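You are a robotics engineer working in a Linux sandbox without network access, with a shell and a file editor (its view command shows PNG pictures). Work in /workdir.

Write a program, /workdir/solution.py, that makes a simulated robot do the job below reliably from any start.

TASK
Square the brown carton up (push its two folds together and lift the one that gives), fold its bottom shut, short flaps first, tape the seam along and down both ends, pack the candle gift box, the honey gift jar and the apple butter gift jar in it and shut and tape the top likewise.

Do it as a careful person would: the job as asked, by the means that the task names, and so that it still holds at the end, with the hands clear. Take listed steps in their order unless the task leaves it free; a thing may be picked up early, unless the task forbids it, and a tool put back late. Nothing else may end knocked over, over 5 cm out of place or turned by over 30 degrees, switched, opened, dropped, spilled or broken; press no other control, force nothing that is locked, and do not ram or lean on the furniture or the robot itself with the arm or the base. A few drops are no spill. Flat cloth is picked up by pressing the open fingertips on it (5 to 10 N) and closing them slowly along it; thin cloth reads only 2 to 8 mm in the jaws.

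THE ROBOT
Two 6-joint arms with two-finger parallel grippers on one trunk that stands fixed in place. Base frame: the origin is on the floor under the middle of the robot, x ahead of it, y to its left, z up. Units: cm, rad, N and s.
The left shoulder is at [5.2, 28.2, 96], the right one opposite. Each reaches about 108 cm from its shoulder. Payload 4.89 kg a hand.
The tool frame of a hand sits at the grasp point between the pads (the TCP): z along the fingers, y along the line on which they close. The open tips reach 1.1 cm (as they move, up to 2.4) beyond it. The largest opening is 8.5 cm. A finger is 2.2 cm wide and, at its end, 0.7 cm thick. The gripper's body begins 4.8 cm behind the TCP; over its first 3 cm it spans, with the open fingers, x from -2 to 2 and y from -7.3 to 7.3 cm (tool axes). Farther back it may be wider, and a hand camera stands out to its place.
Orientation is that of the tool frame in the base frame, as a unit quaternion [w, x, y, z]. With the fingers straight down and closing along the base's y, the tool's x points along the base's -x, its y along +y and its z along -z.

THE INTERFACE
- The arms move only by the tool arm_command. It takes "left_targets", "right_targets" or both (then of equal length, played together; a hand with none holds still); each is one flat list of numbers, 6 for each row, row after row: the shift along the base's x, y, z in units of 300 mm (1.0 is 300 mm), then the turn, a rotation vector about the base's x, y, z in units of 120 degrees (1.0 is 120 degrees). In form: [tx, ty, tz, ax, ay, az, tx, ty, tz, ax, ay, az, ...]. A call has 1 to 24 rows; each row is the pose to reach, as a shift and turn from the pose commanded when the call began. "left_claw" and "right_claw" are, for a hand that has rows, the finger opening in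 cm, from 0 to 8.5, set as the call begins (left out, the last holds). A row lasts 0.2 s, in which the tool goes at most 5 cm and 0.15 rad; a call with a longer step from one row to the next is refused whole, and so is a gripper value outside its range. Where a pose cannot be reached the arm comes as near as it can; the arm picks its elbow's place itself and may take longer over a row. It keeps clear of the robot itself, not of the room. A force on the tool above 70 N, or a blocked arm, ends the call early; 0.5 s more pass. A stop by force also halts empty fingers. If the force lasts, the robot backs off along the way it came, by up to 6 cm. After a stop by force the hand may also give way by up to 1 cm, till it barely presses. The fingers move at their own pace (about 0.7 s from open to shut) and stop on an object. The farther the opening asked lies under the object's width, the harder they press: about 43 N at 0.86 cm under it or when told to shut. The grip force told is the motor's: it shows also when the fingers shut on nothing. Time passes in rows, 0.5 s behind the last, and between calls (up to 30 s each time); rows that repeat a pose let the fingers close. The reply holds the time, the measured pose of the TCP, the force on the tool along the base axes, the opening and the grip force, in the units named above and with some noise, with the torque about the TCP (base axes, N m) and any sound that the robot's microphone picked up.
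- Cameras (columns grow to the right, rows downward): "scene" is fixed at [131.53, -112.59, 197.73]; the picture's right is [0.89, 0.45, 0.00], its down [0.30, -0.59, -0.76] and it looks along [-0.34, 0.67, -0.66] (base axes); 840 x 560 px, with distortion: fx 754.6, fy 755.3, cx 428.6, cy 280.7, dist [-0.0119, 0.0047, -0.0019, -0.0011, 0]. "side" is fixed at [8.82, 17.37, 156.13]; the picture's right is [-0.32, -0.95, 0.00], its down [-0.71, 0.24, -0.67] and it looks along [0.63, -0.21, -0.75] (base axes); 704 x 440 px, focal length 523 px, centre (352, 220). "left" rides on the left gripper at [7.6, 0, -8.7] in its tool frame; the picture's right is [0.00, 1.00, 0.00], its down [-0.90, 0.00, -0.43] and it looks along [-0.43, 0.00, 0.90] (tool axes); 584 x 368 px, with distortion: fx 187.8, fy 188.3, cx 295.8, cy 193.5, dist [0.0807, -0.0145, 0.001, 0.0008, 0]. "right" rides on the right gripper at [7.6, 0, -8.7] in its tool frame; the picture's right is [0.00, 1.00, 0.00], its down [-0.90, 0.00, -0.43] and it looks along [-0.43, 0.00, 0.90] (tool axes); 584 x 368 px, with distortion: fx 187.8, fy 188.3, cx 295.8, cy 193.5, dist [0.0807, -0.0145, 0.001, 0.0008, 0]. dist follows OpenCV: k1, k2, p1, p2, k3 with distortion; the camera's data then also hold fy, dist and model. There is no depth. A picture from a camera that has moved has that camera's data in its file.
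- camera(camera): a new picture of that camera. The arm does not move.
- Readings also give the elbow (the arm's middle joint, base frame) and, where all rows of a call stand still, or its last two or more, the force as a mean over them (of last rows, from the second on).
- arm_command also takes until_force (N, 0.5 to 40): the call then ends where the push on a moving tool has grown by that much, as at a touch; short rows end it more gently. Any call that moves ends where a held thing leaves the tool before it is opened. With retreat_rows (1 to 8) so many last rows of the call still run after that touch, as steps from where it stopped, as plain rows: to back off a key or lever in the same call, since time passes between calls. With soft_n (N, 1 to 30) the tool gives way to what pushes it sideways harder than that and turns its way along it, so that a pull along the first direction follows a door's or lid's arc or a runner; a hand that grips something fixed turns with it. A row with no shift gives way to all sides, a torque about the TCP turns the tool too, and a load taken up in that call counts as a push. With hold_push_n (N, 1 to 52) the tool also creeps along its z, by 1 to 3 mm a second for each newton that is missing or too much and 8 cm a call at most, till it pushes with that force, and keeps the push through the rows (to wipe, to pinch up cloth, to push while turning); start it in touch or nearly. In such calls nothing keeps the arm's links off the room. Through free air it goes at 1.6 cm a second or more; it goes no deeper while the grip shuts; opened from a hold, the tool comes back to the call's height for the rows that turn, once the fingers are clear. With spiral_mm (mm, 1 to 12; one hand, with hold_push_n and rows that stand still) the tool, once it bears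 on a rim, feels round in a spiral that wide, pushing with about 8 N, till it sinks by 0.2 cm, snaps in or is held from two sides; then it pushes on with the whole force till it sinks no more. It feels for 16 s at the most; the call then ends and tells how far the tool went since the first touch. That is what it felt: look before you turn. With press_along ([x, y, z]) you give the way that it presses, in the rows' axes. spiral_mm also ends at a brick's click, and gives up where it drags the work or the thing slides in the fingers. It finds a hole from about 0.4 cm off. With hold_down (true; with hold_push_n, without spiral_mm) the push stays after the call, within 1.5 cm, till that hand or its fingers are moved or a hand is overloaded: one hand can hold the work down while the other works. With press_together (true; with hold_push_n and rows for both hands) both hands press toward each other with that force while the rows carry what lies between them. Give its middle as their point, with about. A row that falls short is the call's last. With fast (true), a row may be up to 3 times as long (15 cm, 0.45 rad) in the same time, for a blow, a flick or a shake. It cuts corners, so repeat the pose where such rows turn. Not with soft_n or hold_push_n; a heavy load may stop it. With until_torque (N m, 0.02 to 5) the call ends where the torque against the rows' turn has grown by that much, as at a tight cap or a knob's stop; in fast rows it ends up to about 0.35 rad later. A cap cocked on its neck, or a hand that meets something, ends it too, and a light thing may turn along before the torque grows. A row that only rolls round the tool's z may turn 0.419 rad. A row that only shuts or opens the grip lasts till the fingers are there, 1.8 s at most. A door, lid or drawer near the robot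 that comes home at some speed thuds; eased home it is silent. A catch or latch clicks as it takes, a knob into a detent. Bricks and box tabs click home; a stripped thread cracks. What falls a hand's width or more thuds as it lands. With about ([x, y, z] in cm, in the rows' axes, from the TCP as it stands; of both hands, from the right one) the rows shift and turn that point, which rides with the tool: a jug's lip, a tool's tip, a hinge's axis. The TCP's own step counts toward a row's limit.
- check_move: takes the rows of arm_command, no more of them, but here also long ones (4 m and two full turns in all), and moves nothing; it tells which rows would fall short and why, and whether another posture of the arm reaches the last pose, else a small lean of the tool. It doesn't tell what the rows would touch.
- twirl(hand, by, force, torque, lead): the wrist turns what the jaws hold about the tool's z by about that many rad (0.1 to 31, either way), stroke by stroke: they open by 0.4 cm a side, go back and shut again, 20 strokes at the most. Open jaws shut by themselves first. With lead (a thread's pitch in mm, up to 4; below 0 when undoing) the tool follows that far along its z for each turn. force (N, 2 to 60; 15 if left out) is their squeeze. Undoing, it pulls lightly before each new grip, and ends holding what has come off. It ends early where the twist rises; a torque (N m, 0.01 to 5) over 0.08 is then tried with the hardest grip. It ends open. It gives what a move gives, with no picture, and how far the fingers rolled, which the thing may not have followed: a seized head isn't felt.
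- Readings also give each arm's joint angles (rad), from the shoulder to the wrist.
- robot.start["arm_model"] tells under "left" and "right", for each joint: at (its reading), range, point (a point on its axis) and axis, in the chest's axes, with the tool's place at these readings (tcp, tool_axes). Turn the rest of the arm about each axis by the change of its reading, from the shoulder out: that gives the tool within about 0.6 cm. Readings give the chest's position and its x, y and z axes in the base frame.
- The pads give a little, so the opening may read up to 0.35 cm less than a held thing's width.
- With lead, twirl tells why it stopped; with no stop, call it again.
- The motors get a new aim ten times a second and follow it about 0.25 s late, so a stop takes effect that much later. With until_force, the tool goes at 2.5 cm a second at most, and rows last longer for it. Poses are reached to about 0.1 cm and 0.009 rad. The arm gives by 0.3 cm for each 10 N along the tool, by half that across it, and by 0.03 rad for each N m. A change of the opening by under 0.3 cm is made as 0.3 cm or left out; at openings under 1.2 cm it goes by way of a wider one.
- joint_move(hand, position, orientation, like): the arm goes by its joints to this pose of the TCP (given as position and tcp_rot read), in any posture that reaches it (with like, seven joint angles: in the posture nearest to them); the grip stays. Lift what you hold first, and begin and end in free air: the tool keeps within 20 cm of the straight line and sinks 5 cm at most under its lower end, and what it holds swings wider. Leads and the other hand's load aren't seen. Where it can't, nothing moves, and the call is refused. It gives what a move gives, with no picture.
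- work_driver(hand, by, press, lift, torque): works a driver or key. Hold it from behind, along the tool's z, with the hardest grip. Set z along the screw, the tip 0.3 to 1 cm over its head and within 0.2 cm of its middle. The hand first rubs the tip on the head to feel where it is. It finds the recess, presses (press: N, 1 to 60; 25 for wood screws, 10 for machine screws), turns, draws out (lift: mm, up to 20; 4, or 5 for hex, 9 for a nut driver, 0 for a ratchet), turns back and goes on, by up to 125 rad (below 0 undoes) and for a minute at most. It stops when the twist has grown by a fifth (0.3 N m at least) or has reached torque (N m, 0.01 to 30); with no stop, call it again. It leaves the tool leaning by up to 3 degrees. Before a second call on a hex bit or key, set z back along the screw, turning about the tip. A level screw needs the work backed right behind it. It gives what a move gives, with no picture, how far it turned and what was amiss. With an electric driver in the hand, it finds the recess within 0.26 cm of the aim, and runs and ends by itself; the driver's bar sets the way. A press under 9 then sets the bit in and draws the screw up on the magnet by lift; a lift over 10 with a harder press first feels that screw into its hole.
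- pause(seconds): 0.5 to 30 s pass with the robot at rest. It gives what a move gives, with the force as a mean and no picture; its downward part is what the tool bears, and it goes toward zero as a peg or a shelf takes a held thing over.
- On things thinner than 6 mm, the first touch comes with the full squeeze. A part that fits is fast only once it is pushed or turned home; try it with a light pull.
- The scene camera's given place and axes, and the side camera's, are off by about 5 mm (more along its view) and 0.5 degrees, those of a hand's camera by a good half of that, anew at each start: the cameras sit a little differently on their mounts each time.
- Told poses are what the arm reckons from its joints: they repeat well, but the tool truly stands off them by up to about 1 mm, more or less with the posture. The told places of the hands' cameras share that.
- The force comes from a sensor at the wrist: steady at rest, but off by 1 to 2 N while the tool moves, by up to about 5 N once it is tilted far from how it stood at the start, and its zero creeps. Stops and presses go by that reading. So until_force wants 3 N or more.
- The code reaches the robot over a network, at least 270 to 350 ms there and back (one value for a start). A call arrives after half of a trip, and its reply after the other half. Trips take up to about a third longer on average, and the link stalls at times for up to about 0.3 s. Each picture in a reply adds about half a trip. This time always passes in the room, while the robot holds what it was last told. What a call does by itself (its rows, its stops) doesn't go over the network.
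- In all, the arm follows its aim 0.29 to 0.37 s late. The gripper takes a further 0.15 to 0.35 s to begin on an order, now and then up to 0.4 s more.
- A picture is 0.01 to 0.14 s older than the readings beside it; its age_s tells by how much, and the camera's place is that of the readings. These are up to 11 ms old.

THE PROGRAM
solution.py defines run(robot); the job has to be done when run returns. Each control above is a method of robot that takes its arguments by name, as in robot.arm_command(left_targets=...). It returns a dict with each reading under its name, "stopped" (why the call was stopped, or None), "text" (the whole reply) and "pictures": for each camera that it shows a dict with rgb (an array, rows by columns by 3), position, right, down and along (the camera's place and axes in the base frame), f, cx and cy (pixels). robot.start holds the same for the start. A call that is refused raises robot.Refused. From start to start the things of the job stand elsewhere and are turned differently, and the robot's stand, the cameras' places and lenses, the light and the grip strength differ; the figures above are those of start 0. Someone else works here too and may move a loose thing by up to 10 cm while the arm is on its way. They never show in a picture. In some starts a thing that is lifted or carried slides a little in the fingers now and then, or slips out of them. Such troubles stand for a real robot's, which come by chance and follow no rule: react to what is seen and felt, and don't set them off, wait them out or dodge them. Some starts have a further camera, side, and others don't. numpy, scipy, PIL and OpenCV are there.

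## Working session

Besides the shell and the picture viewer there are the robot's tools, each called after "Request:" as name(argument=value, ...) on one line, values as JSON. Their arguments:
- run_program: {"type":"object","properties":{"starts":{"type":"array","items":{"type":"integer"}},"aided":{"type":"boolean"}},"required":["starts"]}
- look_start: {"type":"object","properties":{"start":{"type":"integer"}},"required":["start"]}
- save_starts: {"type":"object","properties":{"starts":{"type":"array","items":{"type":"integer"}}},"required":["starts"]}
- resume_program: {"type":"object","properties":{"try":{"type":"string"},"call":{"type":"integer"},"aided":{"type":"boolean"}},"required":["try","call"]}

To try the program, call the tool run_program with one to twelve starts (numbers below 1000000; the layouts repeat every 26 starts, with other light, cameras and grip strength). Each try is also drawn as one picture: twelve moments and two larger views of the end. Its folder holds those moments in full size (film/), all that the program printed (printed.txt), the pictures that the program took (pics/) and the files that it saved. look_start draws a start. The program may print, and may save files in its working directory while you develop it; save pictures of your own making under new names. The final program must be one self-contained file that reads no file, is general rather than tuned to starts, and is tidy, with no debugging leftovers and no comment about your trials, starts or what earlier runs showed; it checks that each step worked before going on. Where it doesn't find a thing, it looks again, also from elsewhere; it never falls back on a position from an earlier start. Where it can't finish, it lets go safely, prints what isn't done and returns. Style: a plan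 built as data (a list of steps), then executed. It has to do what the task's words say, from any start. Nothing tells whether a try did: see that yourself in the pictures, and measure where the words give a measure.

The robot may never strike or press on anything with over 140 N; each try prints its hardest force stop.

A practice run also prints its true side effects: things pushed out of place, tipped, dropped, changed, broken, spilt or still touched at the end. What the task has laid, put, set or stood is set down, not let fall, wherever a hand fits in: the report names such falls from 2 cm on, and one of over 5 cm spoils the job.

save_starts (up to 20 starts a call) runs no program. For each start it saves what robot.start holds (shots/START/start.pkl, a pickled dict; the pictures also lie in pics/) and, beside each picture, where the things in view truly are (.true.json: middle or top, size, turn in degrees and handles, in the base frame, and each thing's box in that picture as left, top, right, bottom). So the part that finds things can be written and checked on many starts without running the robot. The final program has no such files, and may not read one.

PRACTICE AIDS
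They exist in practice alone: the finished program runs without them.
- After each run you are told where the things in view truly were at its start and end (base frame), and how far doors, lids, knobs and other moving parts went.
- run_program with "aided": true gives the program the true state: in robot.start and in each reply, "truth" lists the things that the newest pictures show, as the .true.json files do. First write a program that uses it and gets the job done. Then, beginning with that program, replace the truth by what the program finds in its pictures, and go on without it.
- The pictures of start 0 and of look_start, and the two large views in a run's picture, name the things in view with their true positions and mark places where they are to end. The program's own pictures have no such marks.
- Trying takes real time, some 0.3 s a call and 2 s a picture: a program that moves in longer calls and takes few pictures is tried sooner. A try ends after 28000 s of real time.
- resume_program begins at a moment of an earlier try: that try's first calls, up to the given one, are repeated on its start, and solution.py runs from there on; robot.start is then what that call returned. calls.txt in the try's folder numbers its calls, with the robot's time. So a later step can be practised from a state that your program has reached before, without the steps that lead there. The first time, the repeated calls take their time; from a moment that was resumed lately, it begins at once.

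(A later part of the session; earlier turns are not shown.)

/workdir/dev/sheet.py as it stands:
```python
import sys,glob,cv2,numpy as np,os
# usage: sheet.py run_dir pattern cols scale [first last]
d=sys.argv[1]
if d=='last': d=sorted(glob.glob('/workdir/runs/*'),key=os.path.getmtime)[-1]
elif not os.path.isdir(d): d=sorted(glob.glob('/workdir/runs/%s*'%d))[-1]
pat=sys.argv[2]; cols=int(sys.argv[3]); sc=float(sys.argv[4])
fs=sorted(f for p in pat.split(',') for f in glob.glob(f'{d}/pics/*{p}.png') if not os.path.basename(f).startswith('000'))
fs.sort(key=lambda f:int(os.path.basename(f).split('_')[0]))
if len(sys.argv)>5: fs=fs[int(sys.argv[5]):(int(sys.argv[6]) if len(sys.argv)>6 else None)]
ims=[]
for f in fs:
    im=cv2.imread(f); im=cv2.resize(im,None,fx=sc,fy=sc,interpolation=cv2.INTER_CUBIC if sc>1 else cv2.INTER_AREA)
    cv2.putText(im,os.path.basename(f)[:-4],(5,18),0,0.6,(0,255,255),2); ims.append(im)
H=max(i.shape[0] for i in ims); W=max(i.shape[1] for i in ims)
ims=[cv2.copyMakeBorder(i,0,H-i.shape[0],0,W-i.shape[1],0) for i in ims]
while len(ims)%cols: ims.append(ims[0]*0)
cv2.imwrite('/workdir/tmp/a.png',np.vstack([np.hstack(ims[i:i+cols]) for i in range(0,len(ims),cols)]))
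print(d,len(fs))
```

View /workdir/runs/121_start238/film.png

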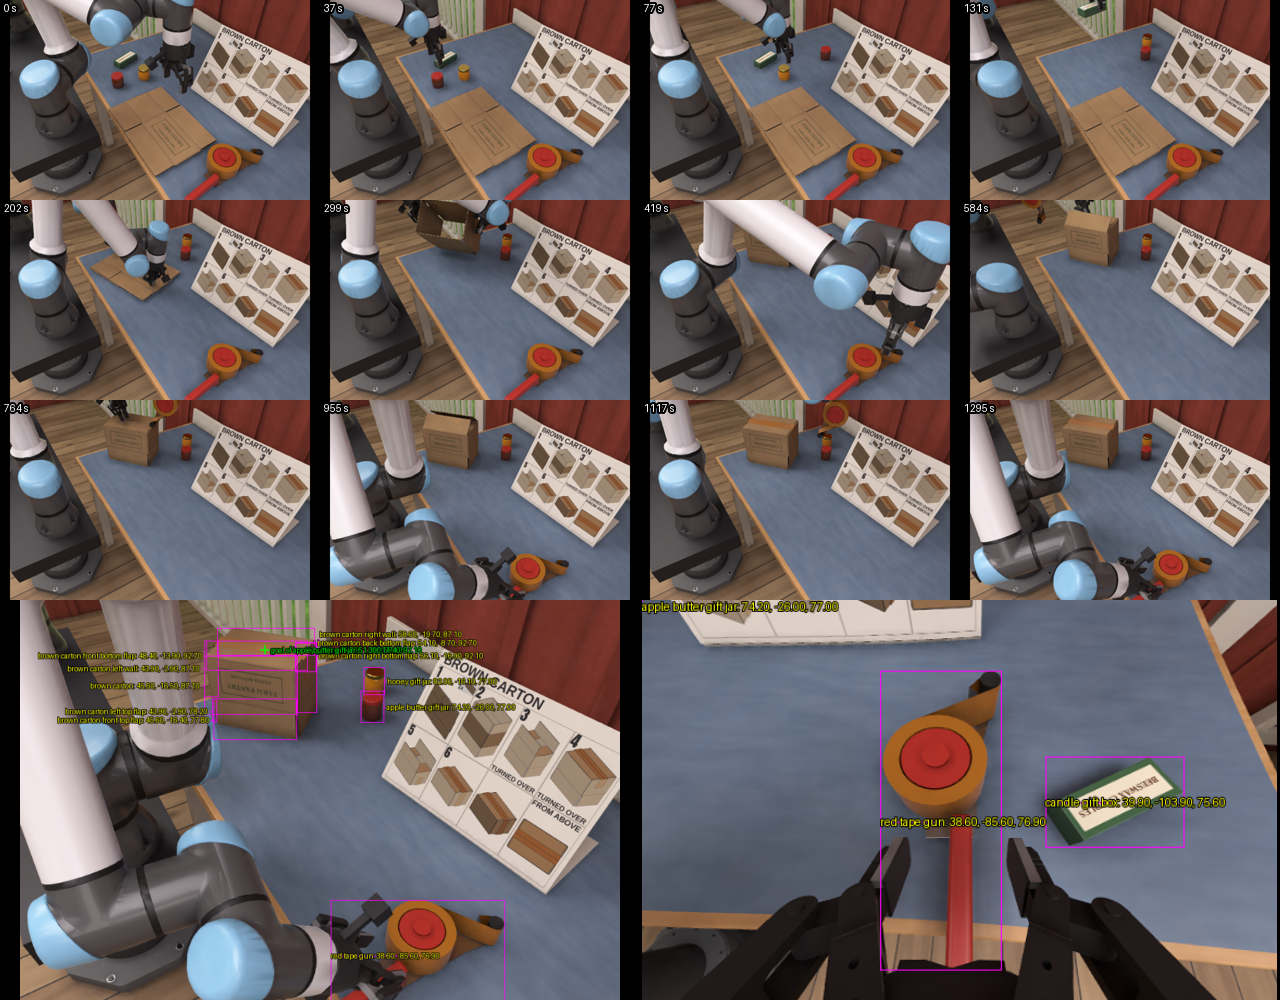

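```bash
cd /workdir && ls runs/121_start238 && ls runs/121_start238/pics | grep png | tr '\n' ' ' && cat src/5_eyes.py && cat tmp/sheet.py
```

```text
calls.txt
film
film.png
pics
printed.txt
solution.py
000_left.png 000_right.png 000_scene.png 000_side.png 001_left.png 002_right.png 003_scene.png 004_side.png 007_left.png 008_right.png 010_left.png 011_right.png 013_scene.png 014_side.png 020_right.png 023_right.png 026_right.png 039_right.png 043_right.png 047_right.png 050_right.png 063_right.png 067_right.png 071_right.png 073_right.png 091_right.png 095_left.png 096_right.png 098_left.png 099_right.png 110_left.png 111_right.png 134_left.png 135_right.png 138_left.png 139_right.png 149_left.png 150_right.png 152_left.png 153_right.png 165_left.png 166_right.png 176_left.png 177_right.png 180_right.png 183_right.png 186_right.png 191_right.png 194_left.png 201_right.png 218_right.png 222_right.png 273_right.png 281_right.png 289_left.png 290_right.png 295_left.png 296_right.png 299_right.png 301_right.png 303_right.png 305_right.png 307_right.png 313_right.png 316_left.png 322_right.png 339_right.png 342_right.png 392_right.png 400_right.png 409_left.png 410_right.png 414_left.png 415_right.png 423_left.png 424_right.png 427_right.png 429_right.png 431_right.png 433_right.png 436_right.png 441_right.png 444_left.png 451_right.png 468_right.png 471_right.png 515_right.png 522_right.png 530_left.png 532_right.png 536_left.png 537_right.png 540_right.png 542_right.png 544_right.png 549_right.png 552_left.png 555_right.png 557_right.png 566_left.png 567_right.png 570_right.png 572_right.png 574_right.png 579_right.png 582_left.png 585_right.png 587_right.png # ---------------------------------------------------------------- finding the things

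GOODS = (CANDLES, HONEY, APPLE_BUTTER)
# From how high, and from how far short of each quarter of the table, it is surveyed.
SURVEYS = ((46, 15), (50, 28), (36, 10))


def printed_end(views, spot):
    """The flat carton's spot, heading for the end with the printed wall: that is the fold which can rise."""
    grid = np.dstack([*np.meshgrid(np.arange(2, 14, 0.15), np.arange(-4.5, 4.5, 0.15)), np.full((60, 80), 1.2)])

    def roughness(way):
        total = 0.0
        for view in views:
            light, card = (view.sample(view.colours[name], way.world(grid)) for name in ('light', 'card'))
            shown = cv2.erode(cv2.blur(card, (9, 9)), disc(4)) > 0.6
            detail = np.abs(light - cv2.blur(light, (9, 9))) / (light + 10)
            total += float(detail[shown].sum()) / max(shown.sum(), 1000)
        return total

    return max((spot, spot.step(yaw=180)), key=roughness)


def lid_end(views, kind, spot):
    """A lying jar's spot, heading for its lid, which is darker than honey and lighter than apple butter."""
    band = [[(u, JAR_RADIUS * sin(a), JAR_RADIUS * (1 + cos(a))) for a in range(-50, 51, 10)]
            for u in np.arange(1.9, 3, 0.2)]

    def light(way):
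        lights = np.array([view.sample(view.colours['light'], way.world(band)) for view in views])
        votes = np.array([view.sample(view.evidence(kind.shape()[0].look), way.world(band)) for view in views])
        return np.percentile(lights[votes >= min(votes.max(), 0.5)], 35)

    return (min if kind is HONEY else max)((spot, spot.step(yaw=180)), key=light)


class Eyes:
    """Finds the things in pictures and keeps where they are."""

    def __init__(self, robot, arms, bench):
        self.robot, self.arms, self.bench = robot, arms, bench
        self.fixed = [camera for camera in robot.start['pictures'] if camera not in HANDS]
        self.known, self.views = {}, []

    def take(self, *cameras):
        return [View(self.robot.camera(camera=camera)['pictures'][camera], self.bench, 1.0 if camera in HANDS else 0.3)
                for camera in cameras]

    def look_over(self, hand, place, height):
        """Pictures of a place from two points above it."""
        poses = overlook(hand, place, height + 8, 12), overlook(hand, place, height)
        return [view for pose in poses for view in self.look_from({hand: pose})]

    def look_from(self, goals):
        """Pictures by the hands from these poses, one after the other if the arms would be in each other's way."""
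        goals = {hand: self.arms.raised(hand, pose) for hand, pose in goals.items()}
        if len(goals) > 1 and self.arms.free_route(goals) is None:
            return [view for hand, pose in goals.items() for view in self.look_from({hand: pose})]
        self.arms.travel(goals, {hand: 8.5 for hand in goals if not self.arms.held[hand]})
        return self.take(*goals)

    def only_for(self, name, views):
        """The views without the other things, whose colours could be taken for those of a small thing."""
        others = [points for other, points in self.bench.things.items() if other != name]
        return views if name == 'carton' else [view.blanked(others) for view in views]

    def keep(self, match):
        self.known[match.kind.name] = match
        self.bench.note(match.kind.name, extent(match))

    def expect(self, kind, spot, extras=None):
        """Notes where a thing should be now that it has been handled."""
        self.keep(Match(kind, spot, kind.extras if extras is None else extras, 0.0, False))

    def spot(self, kind):
        return self.known[kind.name].spot

    def astray(self, kind):
        """Whether a thing has been in a hand since it was last seen on the table."""
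        return kind.name not in self.bench.things

    def survey(self, height, short):
        """Pictures of the whole table: of each quarter by a free hand, and by the fixed cameras."""
        cells = Bench.CELLS[self.bench.top & Bench.NEAR]
        along = np.linalg.svd(cells - cells.mean(axis=0), full_matrices=False)[2][0]
        quarters = [part.mean(axis=0) for part in np.array_split(cells[np.argsort(cells @ along * along[1])], 4)]
        views = []
        for right, left in ((0, 2), (1, 3)):
            views += self.look_from({hand: overlook(hand, quarters[index], height, short)
                                     for hand, index in (('left', left), ('right', right)) if not self.arms.held[hand]})
        return views + self.take(*self.fixed)

    def searches(self, views, kinds):
        """The best fit for each form of a thing, wherever no other thing is known to be."""
        name, free = kinds[0].name, Bench.NEAR.copy()
        for other, points in self.bench.things.items():
            if other != name:
                free &= depth_inside(~self.bench.footprint(points)) > 1.5
        yaw = self.known[name].spot.yaw if name in self.known else 0.0
        return [search(views, kind, free, yaw) for kind in kinds]

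    def seek(self, views, *kinds):
        """Looks for a thing anywhere in the views, and tells whether it is found."""
        match = best_of(self.searches(self.only_for(kinds[0].name, views), kinds))
        if match.sound:
            self.keep(match)
        return match.sound

    def hunt(self, *kinds):
        """Finds a thing that is not where it was: over the place where a hand lost it, or else by surveys."""
        name = kinds[0].name
        lost = self.arms.lost.get(name)
        if lost and self.seek(self.look_over(*lost, 42) + self.take(*self.fixed), *kinds):
            return
        if not any(self.seek(self.survey(*survey), *kinds) for survey in SURVEYS):
            raise Trouble(f'the {name} is not to be found')

    def take_stock(self):
        """Maps the table and finds all that the job needs."""
        views = self.take(*HANDS, *self.fixed)
        self.bench.find_top(views)
        self.bench.find_obstacles()
        for survey in SURVEYS:
            views += self.survey(*survey)
            self.bench.find_top(views)
            missing = [kind.name for kind in (FLAT, GUN, *GOODS) if not self.seek(views, kind)]
            if not missing:
                self.bench.find_obstacles()
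                self.expect(FLAT, printed_end(views, self.spot(FLAT)))
                return
        raise Trouble('not found: ' + ', '.join(missing))

    def sees_tape(self, spot, top):
        """Whether the last look from both ends shows a strip, unlike the card beside it, along and down both."""
        def contrast(view, track):
            grid = spot.world([[(u, v, z) for v in (-1, 0, 1, -5.5, -4.5, -3.5, 3.5, 4.5, 5.5)] for u, z in track])
            layers = view.sample(view.colours['blueness'], grid), np.log(view.sample(view.colours['light'], grid) + 1)
            return sum(np.abs(np.median(layer[:, :3], axis=1) - np.median(layer[:, 3:], axis=1)) for layer in layers)

        seam = np.max([contrast(view, [(u, top) for u in range(-10, 11, 2)]) for view in self.views], axis=0)
        tabs = [contrast(view, [(side * END, top - down) for down in (1.5, 2.5, 3.5)])
                for view, side in zip(self.views, (-1, 1))]
        return min(seam.min(), np.min(tabs)) > 0.15

    def inspect(self, look, *kinds, tolerance=3.0):
        """Sees a thing in the near views that `look` takes of its last known place, and follows it if it has moved."""
        for _ in range(4):
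            before = self.known[kinds[0].name]
            views = self.views = self.only_for(kinds[0].name, look(before))
            match = best_of([fit(views, kind, before.spot, before.extras if kind is before.kind else None)
                             for kind in kinds])
            if match.kind is not kinds[0]:
                match = best_of([match, *self.searches(views, kinds)])
            if match.sound:
                self.keep(match)
                if match.spot.near(before.spot, tolerance, 12) and match.kind is before.kind:
                    return match
            elif not self.seek(views + self.take(*self.fixed), *kinds):
                self.hunt(*kinds)
        raise Trouble(f'the {kinds[0].name} is not to be seen as it should be')

    def inspect_from(self, hand, pose, kind):
        return self.inspect(lambda _: self.look_from({hand: pose}), kind).spot


import sys,glob,cv2,numpy as np
d='/workdir/runs/'+sys.argv[1]+'/pics/'; ims=[]
for n in sys.argv[2:]:
    f=glob.glob(d+'%03d_*.png'%int(n))[0]; im=cv2.resize(cv2.imread(f),(380,240),interpolation=cv2.INTER_AREA)
    cv2.putText(im,n,(2,14),0,.5,(0,255,255),1); ims.append(im)
while len(ims)%4: ims.append(ims[0]*0)
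cv2.imwrite('/workdir/tmp/a.png',np.vstack([np.hstack(ims[i:i+4]) for i in range(0,len(ims),4)]))
```

```bash
cd /workdir && python3 tmp/sheet.py 121_start238 194 218 222 273 281 289 290 295 296 316 339 342 392 400 409 410 414 415 444 468 471 515 522 530 532 536 537 552 566 567 582 585 && sed -n 1,6p runs/121_start238/calls.txt | cut -c1-250
```

```text
1 0.2 s camera
2 0.8 s camera
3 1.3 s camera
4 1.9 s camera
5 6.6 s arm_command
6 6.9 s camera
```

View /workdir/tmp/a.png

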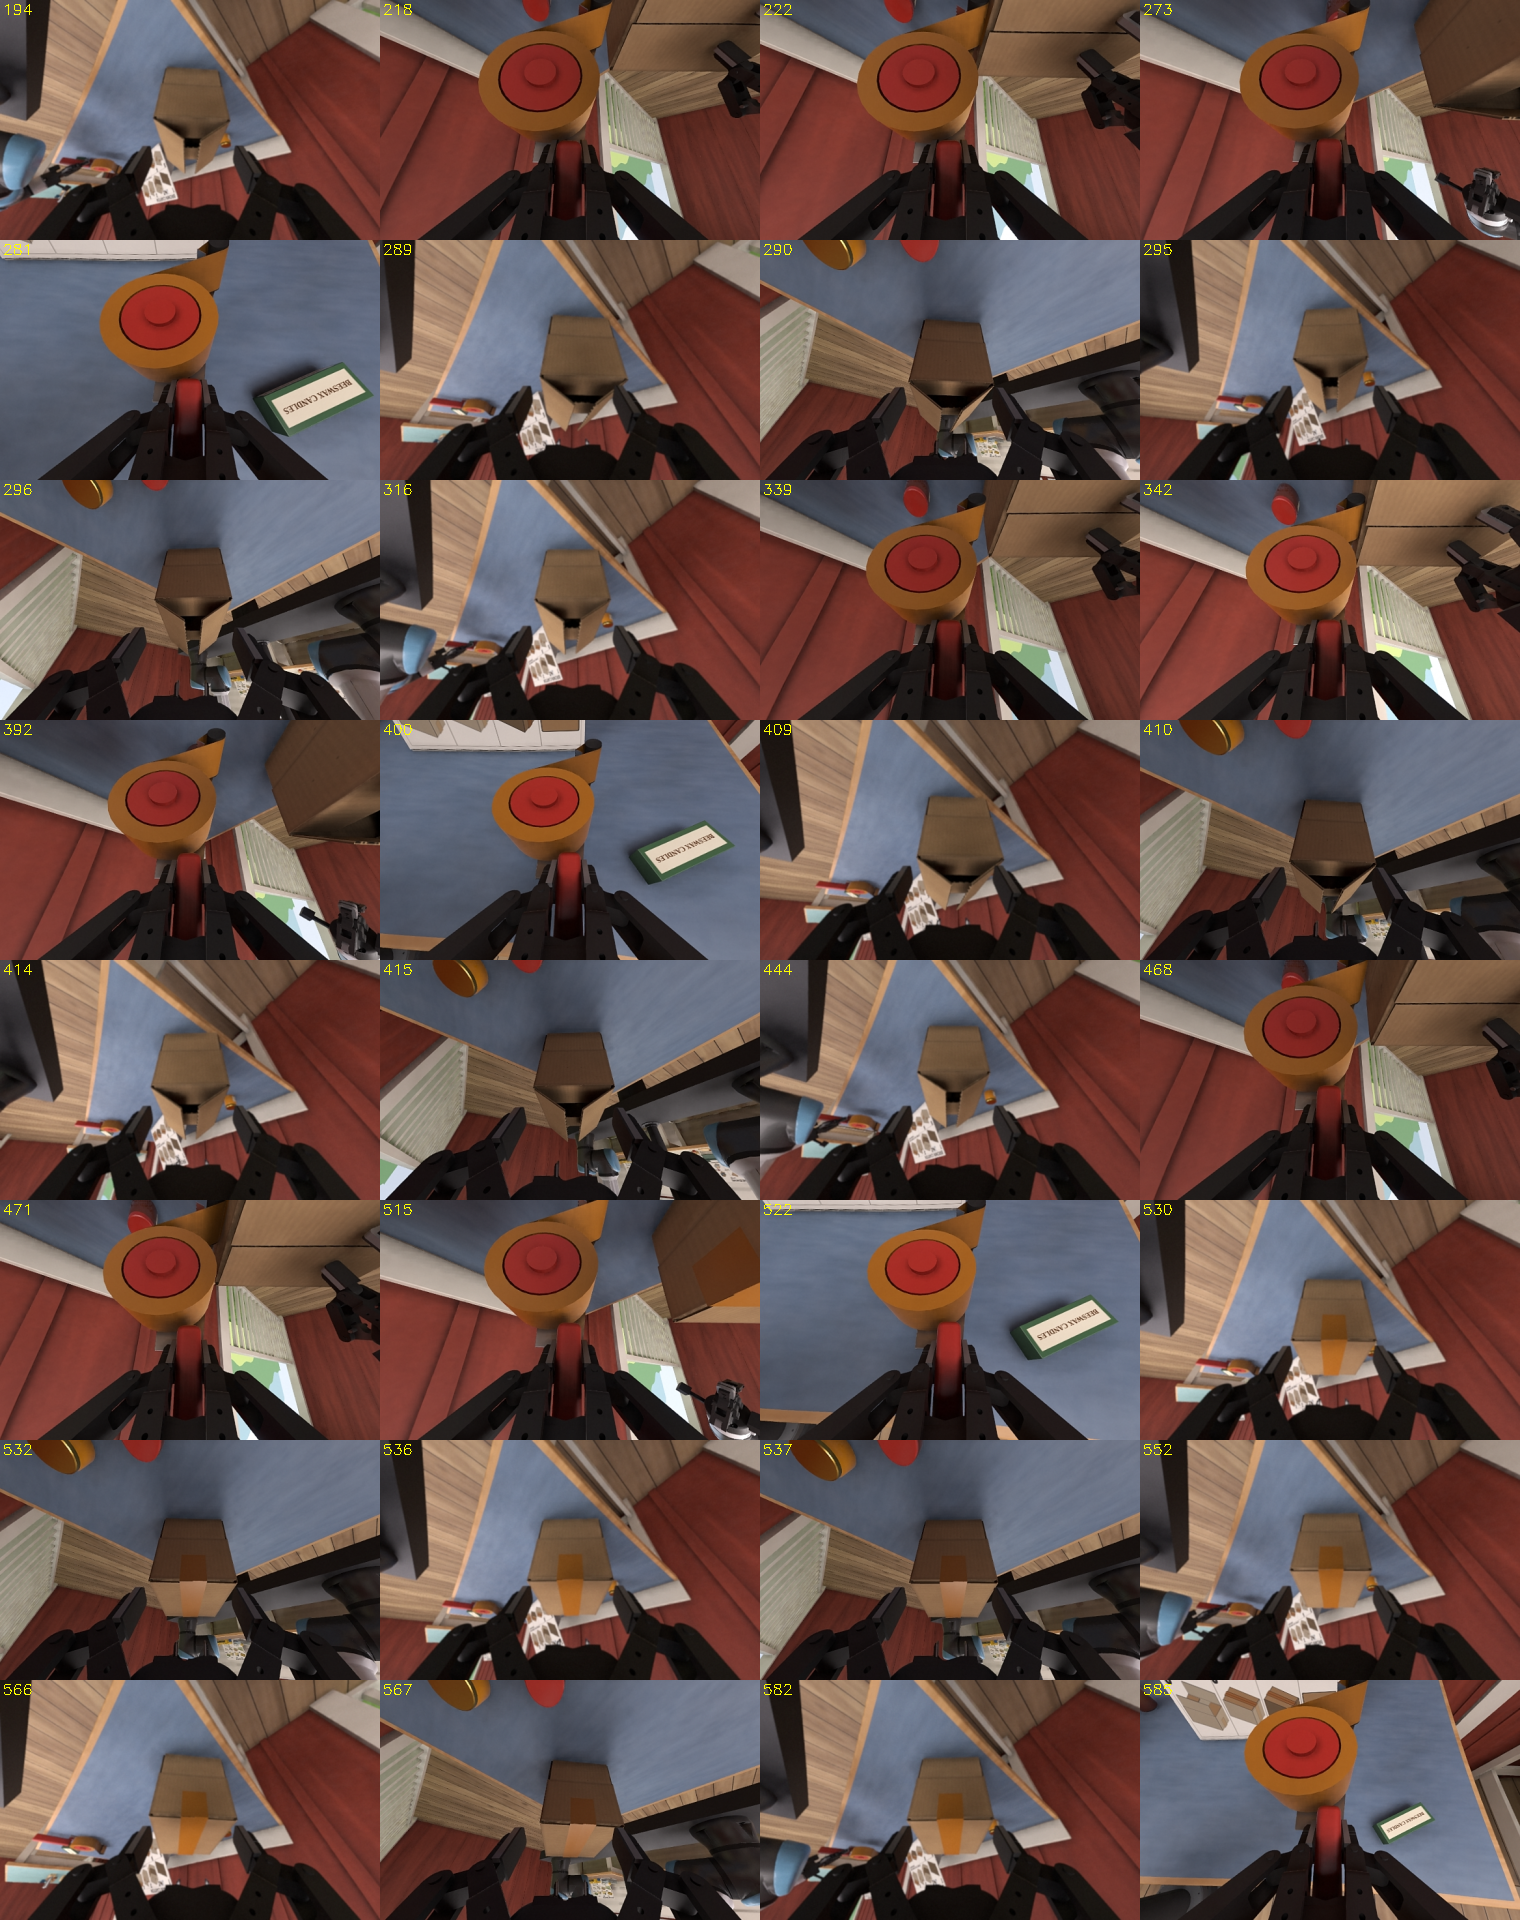

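```bash
cd /workdir && cat dev/spy.py && python3 - <<'E'
import cv2,numpy as np,glob
d='runs/121_start238/pics/'
ims=[cv2.imread(glob.glob(d+'%03d_*.png'%n)[0]) for n in (218,222,339,342,468,471)]
cv2.imwrite('tmp/a.png',np.vstack([np.hstack(ims[i:i+2]) for i in (0,2,4)]))
E
sed -n 180,262p runs/121_start238/calls.txt | awk '{printf "%s:%s:%s ", $1,$2,substr($4,1,3)}'; cat runs/121_start238/pics/222_right.json
```

```text
# ======== development only
import json, traceback, time as _time, builtins
_log = open('log.txt', 'w')
def print(*a):
    _log.write(' '.join(str(x) for x in a) + '\n'); _log.flush()
TRUTH = {}; NOW = set(); CLOCK = [0, 0]
OPT = globals().get('OPT', {})
class Spy:
    def __init__(s, robot):
        s.r = robot; s.Refused = robot.Refused; s.start = dict(robot.start); s.note(robot.start)
        if OPT.get('noside', False): s.start['pictures'] = {k: v for k, v in s.start['pictures'].items() if k != 'side'}
        s.tl = open('truth.jsonl', 'w'); s.fl = open('forces.txt', 'w')
    def note(s, r):
        t = r.get('truth')
        if t:
            NOW.clear()
            for k in (t['things'] if isinstance(t, dict) else t): TRUTH[k['name']] = k; NOW.add(k['name'])
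        CLOCK[0] = r.get('t', CLOCK[0])
    def __getattr__(s, name):
        def call(**kw):
            CLOCK[1] += 1
            r = getattr(s.r, name)(**kw); s.note(r)
            if name == 'camera':
                s.tl.write(json.dumps([CLOCK[1], kw['camera'], r.get('truth')]) + '\n'); s.tl.flush()
            else:
                who = [f.name for f in traceback.extract_stack() if f.name not in ('call', 'play', 'move', 'run', 'attempt', '<module>', 'wrapped', 'shift')][-2:]
                s.fl.write('%d %.0f %s ' % (CLOCK[1], r['t'], '.'.join(who)) + ' '.join('%s %s F%s w%.1f g%.0f' % (h[0], np.round(JOB.planner.work.local(vec(*r[h + '_position'])) if JOB.planner.work else r[h + '_position'], 1), np.round((JOB.planner.work.axes if JOB.planner.work else np.eye(3)) @ r[h + '_contact_force']).astype(int), r[h + '_grip_width'], r[h + '_grip_force']) for h in HANDS) + ' ' + str(r['stopped'] or '')[:60] + ' '.join(re.findall(r'heard:.*', r['text'])) + '\n'); s.fl.flush()
                extra = [l for l in r['text'].split('\n') if 'out of reach' in l or 'thud' in l or 'snap' in l]
                if r['stopped'] and 'changed' not in r['stopped']: extra.append(r['stopped'])
                if r['stopped'] and 'left the tool' in r['stopped']: extra = ['SLIP z %.0f %.0f' % (r['left_position'][2] - 74, r['right_position'][2] - 74)] + extra[:-1]
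                if extra and extra != ['heard: snap']: print('   !!', CLOCK[1], '.'.join(who), [e[:110] for e in extra])
                big = max(norm(r[h + '_contact_force']) for h in HANDS)
                if big > 30 and 'open_up' not in who: print('   force', CLOCK[1], '.'.join(who), round(big))
            return r
        return call
def tflaps(side):
    return [round(TRUTH.get('brown carton %s %s flap' % (s, side), {}).get('now', -999)) for s in ('left', 'right', 'front', 'back')]
def carton_truth(kind):
    c = TRUTH.get('brown carton')
    if not c: return None
    sp = Spot(*c['centre'][:2], c['yaw'])
    if kind is FLAT: return sp.step(7.5)
    if kind is TUBE: return sp
    b = TRUTH.get('brown carton back wall'); l = TRUTH.get('brown carton left wall'); r = TRUTH.get('brown carton right wall')
    for a, bb, along in ((l, r, 0), (c, b, 90)):
        if a and bb and a['name'] in NOW and bb['name'] in NOW and not (along and kind is LYING):
            d = vec(*bb['centre']) - a['centre']
            return Spot(*((vec(*bb['centre']) + a['centre']) / 2)[:2], bearing(d) + along)
def err(m):
    t = None
    if m.kind.name == 'carton': t = carton_truth(m.kind)
    elif m.kind.name == GUN.name and 'red tape gun' in NOW:
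        g = TRUTH['red tape gun']; t = Spot(*g['handles'][0][:2], g['yaw'])
    elif m.kind.name in TRUTH: t = Spot(*TRUTH[m.kind.name]['centre'][:2], TRUTH[m.kind.name]['yaw'])
    e = '' if t is None else 'err %.1f %.1f %.0f' % (*m.spot.local(t.p)[:2], wrap(t.yaw - m.spot.yaw, 180) if m.kind.period else 0)
    if m.kind.name == GUN.name and t: e += ' tilt %s' % g.get('tilt')
    if 'gift' in m.kind.name and t: e += ' tilt %s' % TRUTH[m.kind.name].get('tilt')
    if m.kind is TUBE: e += ' wall %s' % TRUTH.get('brown carton right wall', {}).get('now')
    if m.kind is BOTTOM_UP or m.kind is UPRIGHT: e += ' %s' % tflaps('bottom' if m.kind is BOTTOM_UP else 'top')
    return e
KN = {id(FLAT): 'flat', id(TUBE): 'tube', id(LYING): 'lying', id(BOTTOM_UP): 'botup', id(UPRIGHT): 'upright', id(GUN): 'gun', id(GUN_PLATE_UP): 'gun-plate', id(GUN_ON_EDGE): 'gun-edge', id(GUN_ON_NOSE): 'gun-nose'}
def show(m): return '%s %.1f %.1f %.0f %s s%.2f%s %s' % (KN.get(id(m.kind), m.kind.name[:6] + ('-lying' if 'jar' in m.kind.name and m.kind.period else '')), *m.spot.p[:2], wrap(m.spot.yaw), [round(x) for x in m.extras] or '', m.score, '' if m.sound else '!', err(m))
_keep = Eyes.keep
def keep(s, m):
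    if m.sound: print('   see', CLOCK[1], show(m))
    _keep(s, m)
Eyes.keep = keep
_seek = Eyes.seek
def seek(s, views, *kinds):
    ok = _seek(s, views, *kinds)
    if not ok or len(s.known) == 5: print('   seek', CLOCK[1], kinds[0].name, ok)
    return ok
Eyes.seek = seek
_follow = TapeGun.follow
def follow(s):
    ok = _follow(s)
    if s.slide.any() or not ok: print('   hold', CLOCK[1], 'DANGLES' * int(s.dangles), (s.grip.p - GUN_GRIP.p).round(1), 'pitch %.1f' % (5 * s.slide[3]), ok)
    return ok
TapeGun.follow = follow
for _n in ('drag', 'flip', 'lay_down', 'let_down', 'tip'):
    def _w(name, f):
        def wrapped(s, *a):
            print('   do', CLOCK[1], name); return f(s, *a)
        setattr(TapeGun, name, wrapped)
    _w(_n, getattr(TapeGun, _n))
_take_to = Carton.take_to
def take_to(s, m, g):
    print('   do', CLOCK[1], 'carton by', m.spot.local(g.p).round(0)[:2], 'h', s.grip_height(m)); return _take_to(s, m, g)
Carton.take_to = take_to
_choose = Planner.choose
def choose(s):
    try: _choose(s)
    finally: print('   square %.0f %.0f %.0f m%.1f work %.0f %.0f %.0f m%.1f' % (*s.square.p[:2], s.square.yaw, s.squaring_margins(s.square).min(), *s.work.p[:2], s.work.yaw, s.making_margins(s.work).min()))
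Planner.choose = choose
_attempt = Job.attempt
def attempt(s, step):
    print('==', step.what, 'call', CLOCK[1], 't %.0f' % CLOCK[0])
    if OPT.get('until') == step.what: return False
    return _attempt(s, step)
Job.attempt = attempt
_init = Job.__init__
def init(s, robot):
    global JOB
    JOB = s; _init(s, robot)
Job.__init__ = init
_run = run
def run(robot):
    try: _run(Spy(robot))
    except Exception: print(traceback.format_exc()[-700:])
import pickle, glob
def _kinds(): return [k for k in globals().values() if isinstance(k, Kind)]
def _sp(s): return s and (s.p[0], s.p[1], s.yaw)
def _ps(t): return t and Spot(*t)
def dump(j, what):
    ks = _kinds(); p = j.planner
    pickle.dump(dict(what=what, bench={k: v for k, v in j.bench.__dict__.items() if k != 'roofs'}, known={n: (([k is m.kind for k in ks] + [k.name == n for k in ks]).index(True) % len(ks), _sp(m.spot), m.extras) for n, m in j.eyes.known.items()},
                     plan=(_sp(p.square), _sp(p.work), p.busy), home=_sp(j.gun.home), origin=_sp(getattr(j.gun, 'origin', None))), open('state_%d.pkl' % CLOCK[1], 'wb'))
def restore(j):
    t, c = OPT['resume']; ks = _kinds()
    c0, f = max((n, f) for f in glob.glob('/workdir/runs/%s*/state_*.pkl' % t) for n in [int(f.split('_')[-1][:-4])] if n <= OPT.get('state', c))
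    d = pickle.load(open(f, 'rb'))
    j.bench.__dict__.update(d['bench']); CLOCK[1] = c
    for n, (k, s, e) in d['known'].items(): j.eyes.known[n] = Match(ks[k], _ps(s), e, 0, False)
    j.planner.square, j.planner.work, j.planner.busy = _ps(d['plan'][0]), _ps(d['plan'][1]), d['plan'][2]
    j.gun.home = _ps(d['home'])
    if OPT.get('dropped'): j.gun.home = j.gun.home or j.eyes.spot(GUN); j.bench.note(GUN.name, None); j.arms.lost[GUN.name] = 'right', Spot(*j.arms.aim['right'].p[:2]).p
    return d['what']
_attempt2 = Job.attempt
def attempt2(s, step):
    if OPT.get('resume'):
        if 'what' not in OPT: OPT['what'] = restore(s)
        if step.what != OPT['what'] and OPT['what'] not in ('recover', 'tidy'): return True
        del OPT['resume']
        if 'experiment' in globals(): experiment(s); return False
    dump(s, step.what)
    return _attempt2(s, step)
Job.attempt = attempt2
_inside = Gifts.look_inside
def inside(s, *a):
    lies = _inside(s, *a); how = HANDLING[a[1].name]
    print('   in carton', CLOCK[1], lies and (a[2].local(lies.p) - (how.place[0], how.place[1] - how.offset, 0)).round(1), lies and round(wrap(lies.yaw - a[2].yaw - 90, 180)), lies and misplaced(a[1], a[2], lies)); return lies
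Gifts.look_inside = inside
_free = Arms.free_route
def free(s, goals):
    first = s.clearance({h: joints(h, s.aim[h])[0] for h in HANDS}, goals)
    if first[1] < -0.3: print('   tight start', CLOCK[1], '.'.join([f.name for f in traceback.extract_stack()][-4:-1]), first.round(1))
    return _free(s, goals)
Arms.free_route = free
_play = Arms.play
def play(s, paths, *a, **k):
    try: return _play(s, paths, *a, **k)
    except Trouble as t:
        if 'out of reach' in str(t):
            print('   text', [l for l in s.reply['text'].split('\n') if 'reach' in l or 'joint ' in l])
            for h, p in paths.items():
                for q in p[::max(1, len(p) // 5)] + p[-1:]: print('     ', h, q.p.round(1), joints(h, q)[0].round(2), round(joints(h, q)[1], 1))
        raise
Arms.play = play
180:494.5:cam 181:495.9:arm 182:499.5:arm 183:499.8:cam 184:501.4:arm 185:502.5:arm 186:503.6:arm 187:504.9:arm 188:506.0:arm 189:507.3:arm 190:509.0:arm 191:510.5:arm 192:513.8:arm 193:514.9:arm 194:516.4:arm 195:518.3:arm 196:520.4:arm 197:522.5:arm 198:524.5:arm 199:529.8:arm 200:531.3:arm 201:533.8:arm 202:536.9:arm 203:540.2:arm 204:543.3:arm 205:546.0:arm 206:548.3:arm 207:554.0:arm 208:555.9:arm 209:557.4:arm 210:558.7:arm 211:560.0:arm 212:561.3:arm 213:562.6:arm 214:563.9:arm 215:565.2:arm 216:566.9:arm 217:568.9:arm 218:570.4:arm 219:571.9:arm 220:573.2:arm 221:574.5:arm 222:575.8:arm 223:577.1:arm 224:578.5:arm 225:579.8:arm 226:583.5:arm 227:585.2:arm 228:587.1:arm 229:592.9:arm 230:594.6:arm 231:594.9:cam 232:601.0:arm 233:606.7:arm 234:612.4:arm 235:618.1:arm 236:623.8:arm 237:626.3:arm 238:626.6:cam 239:628.4:arm 240:631.2:arm 241:633.3:arm 242:635.0:arm 243:641.1:arm 244:646.8:arm 245:649.9:arm 246:650.2:cam 247:650.7:cam 248:652.9:arm 249:654.8:arm 250:656.7:arm 251:657.0:cam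 252:657.5:cam 253:663.7:arm 254:666.2:arm 255:666.5:cam 256:669.6:arm 257:669.9:cam 258:673.3:arm 259:673.6:cam 260:676.6:arm 261:677.0:cam 262:681.4:arm {"position": [55.18, -29.47, 109.97], "right": [-0.7111, 0.7025, -0.026], "down": [0.222, 0.2596, 0.9399], "along": [0.667, 0.6626, -0.3405], "f": 187.8, "cx": 295.8, "cy": 193.5, "fy": 188.3, "dist": [0.0807, -0.0145, 0.001, 0.0008, 0], "model": "radial", "age_s": 0.027}
```

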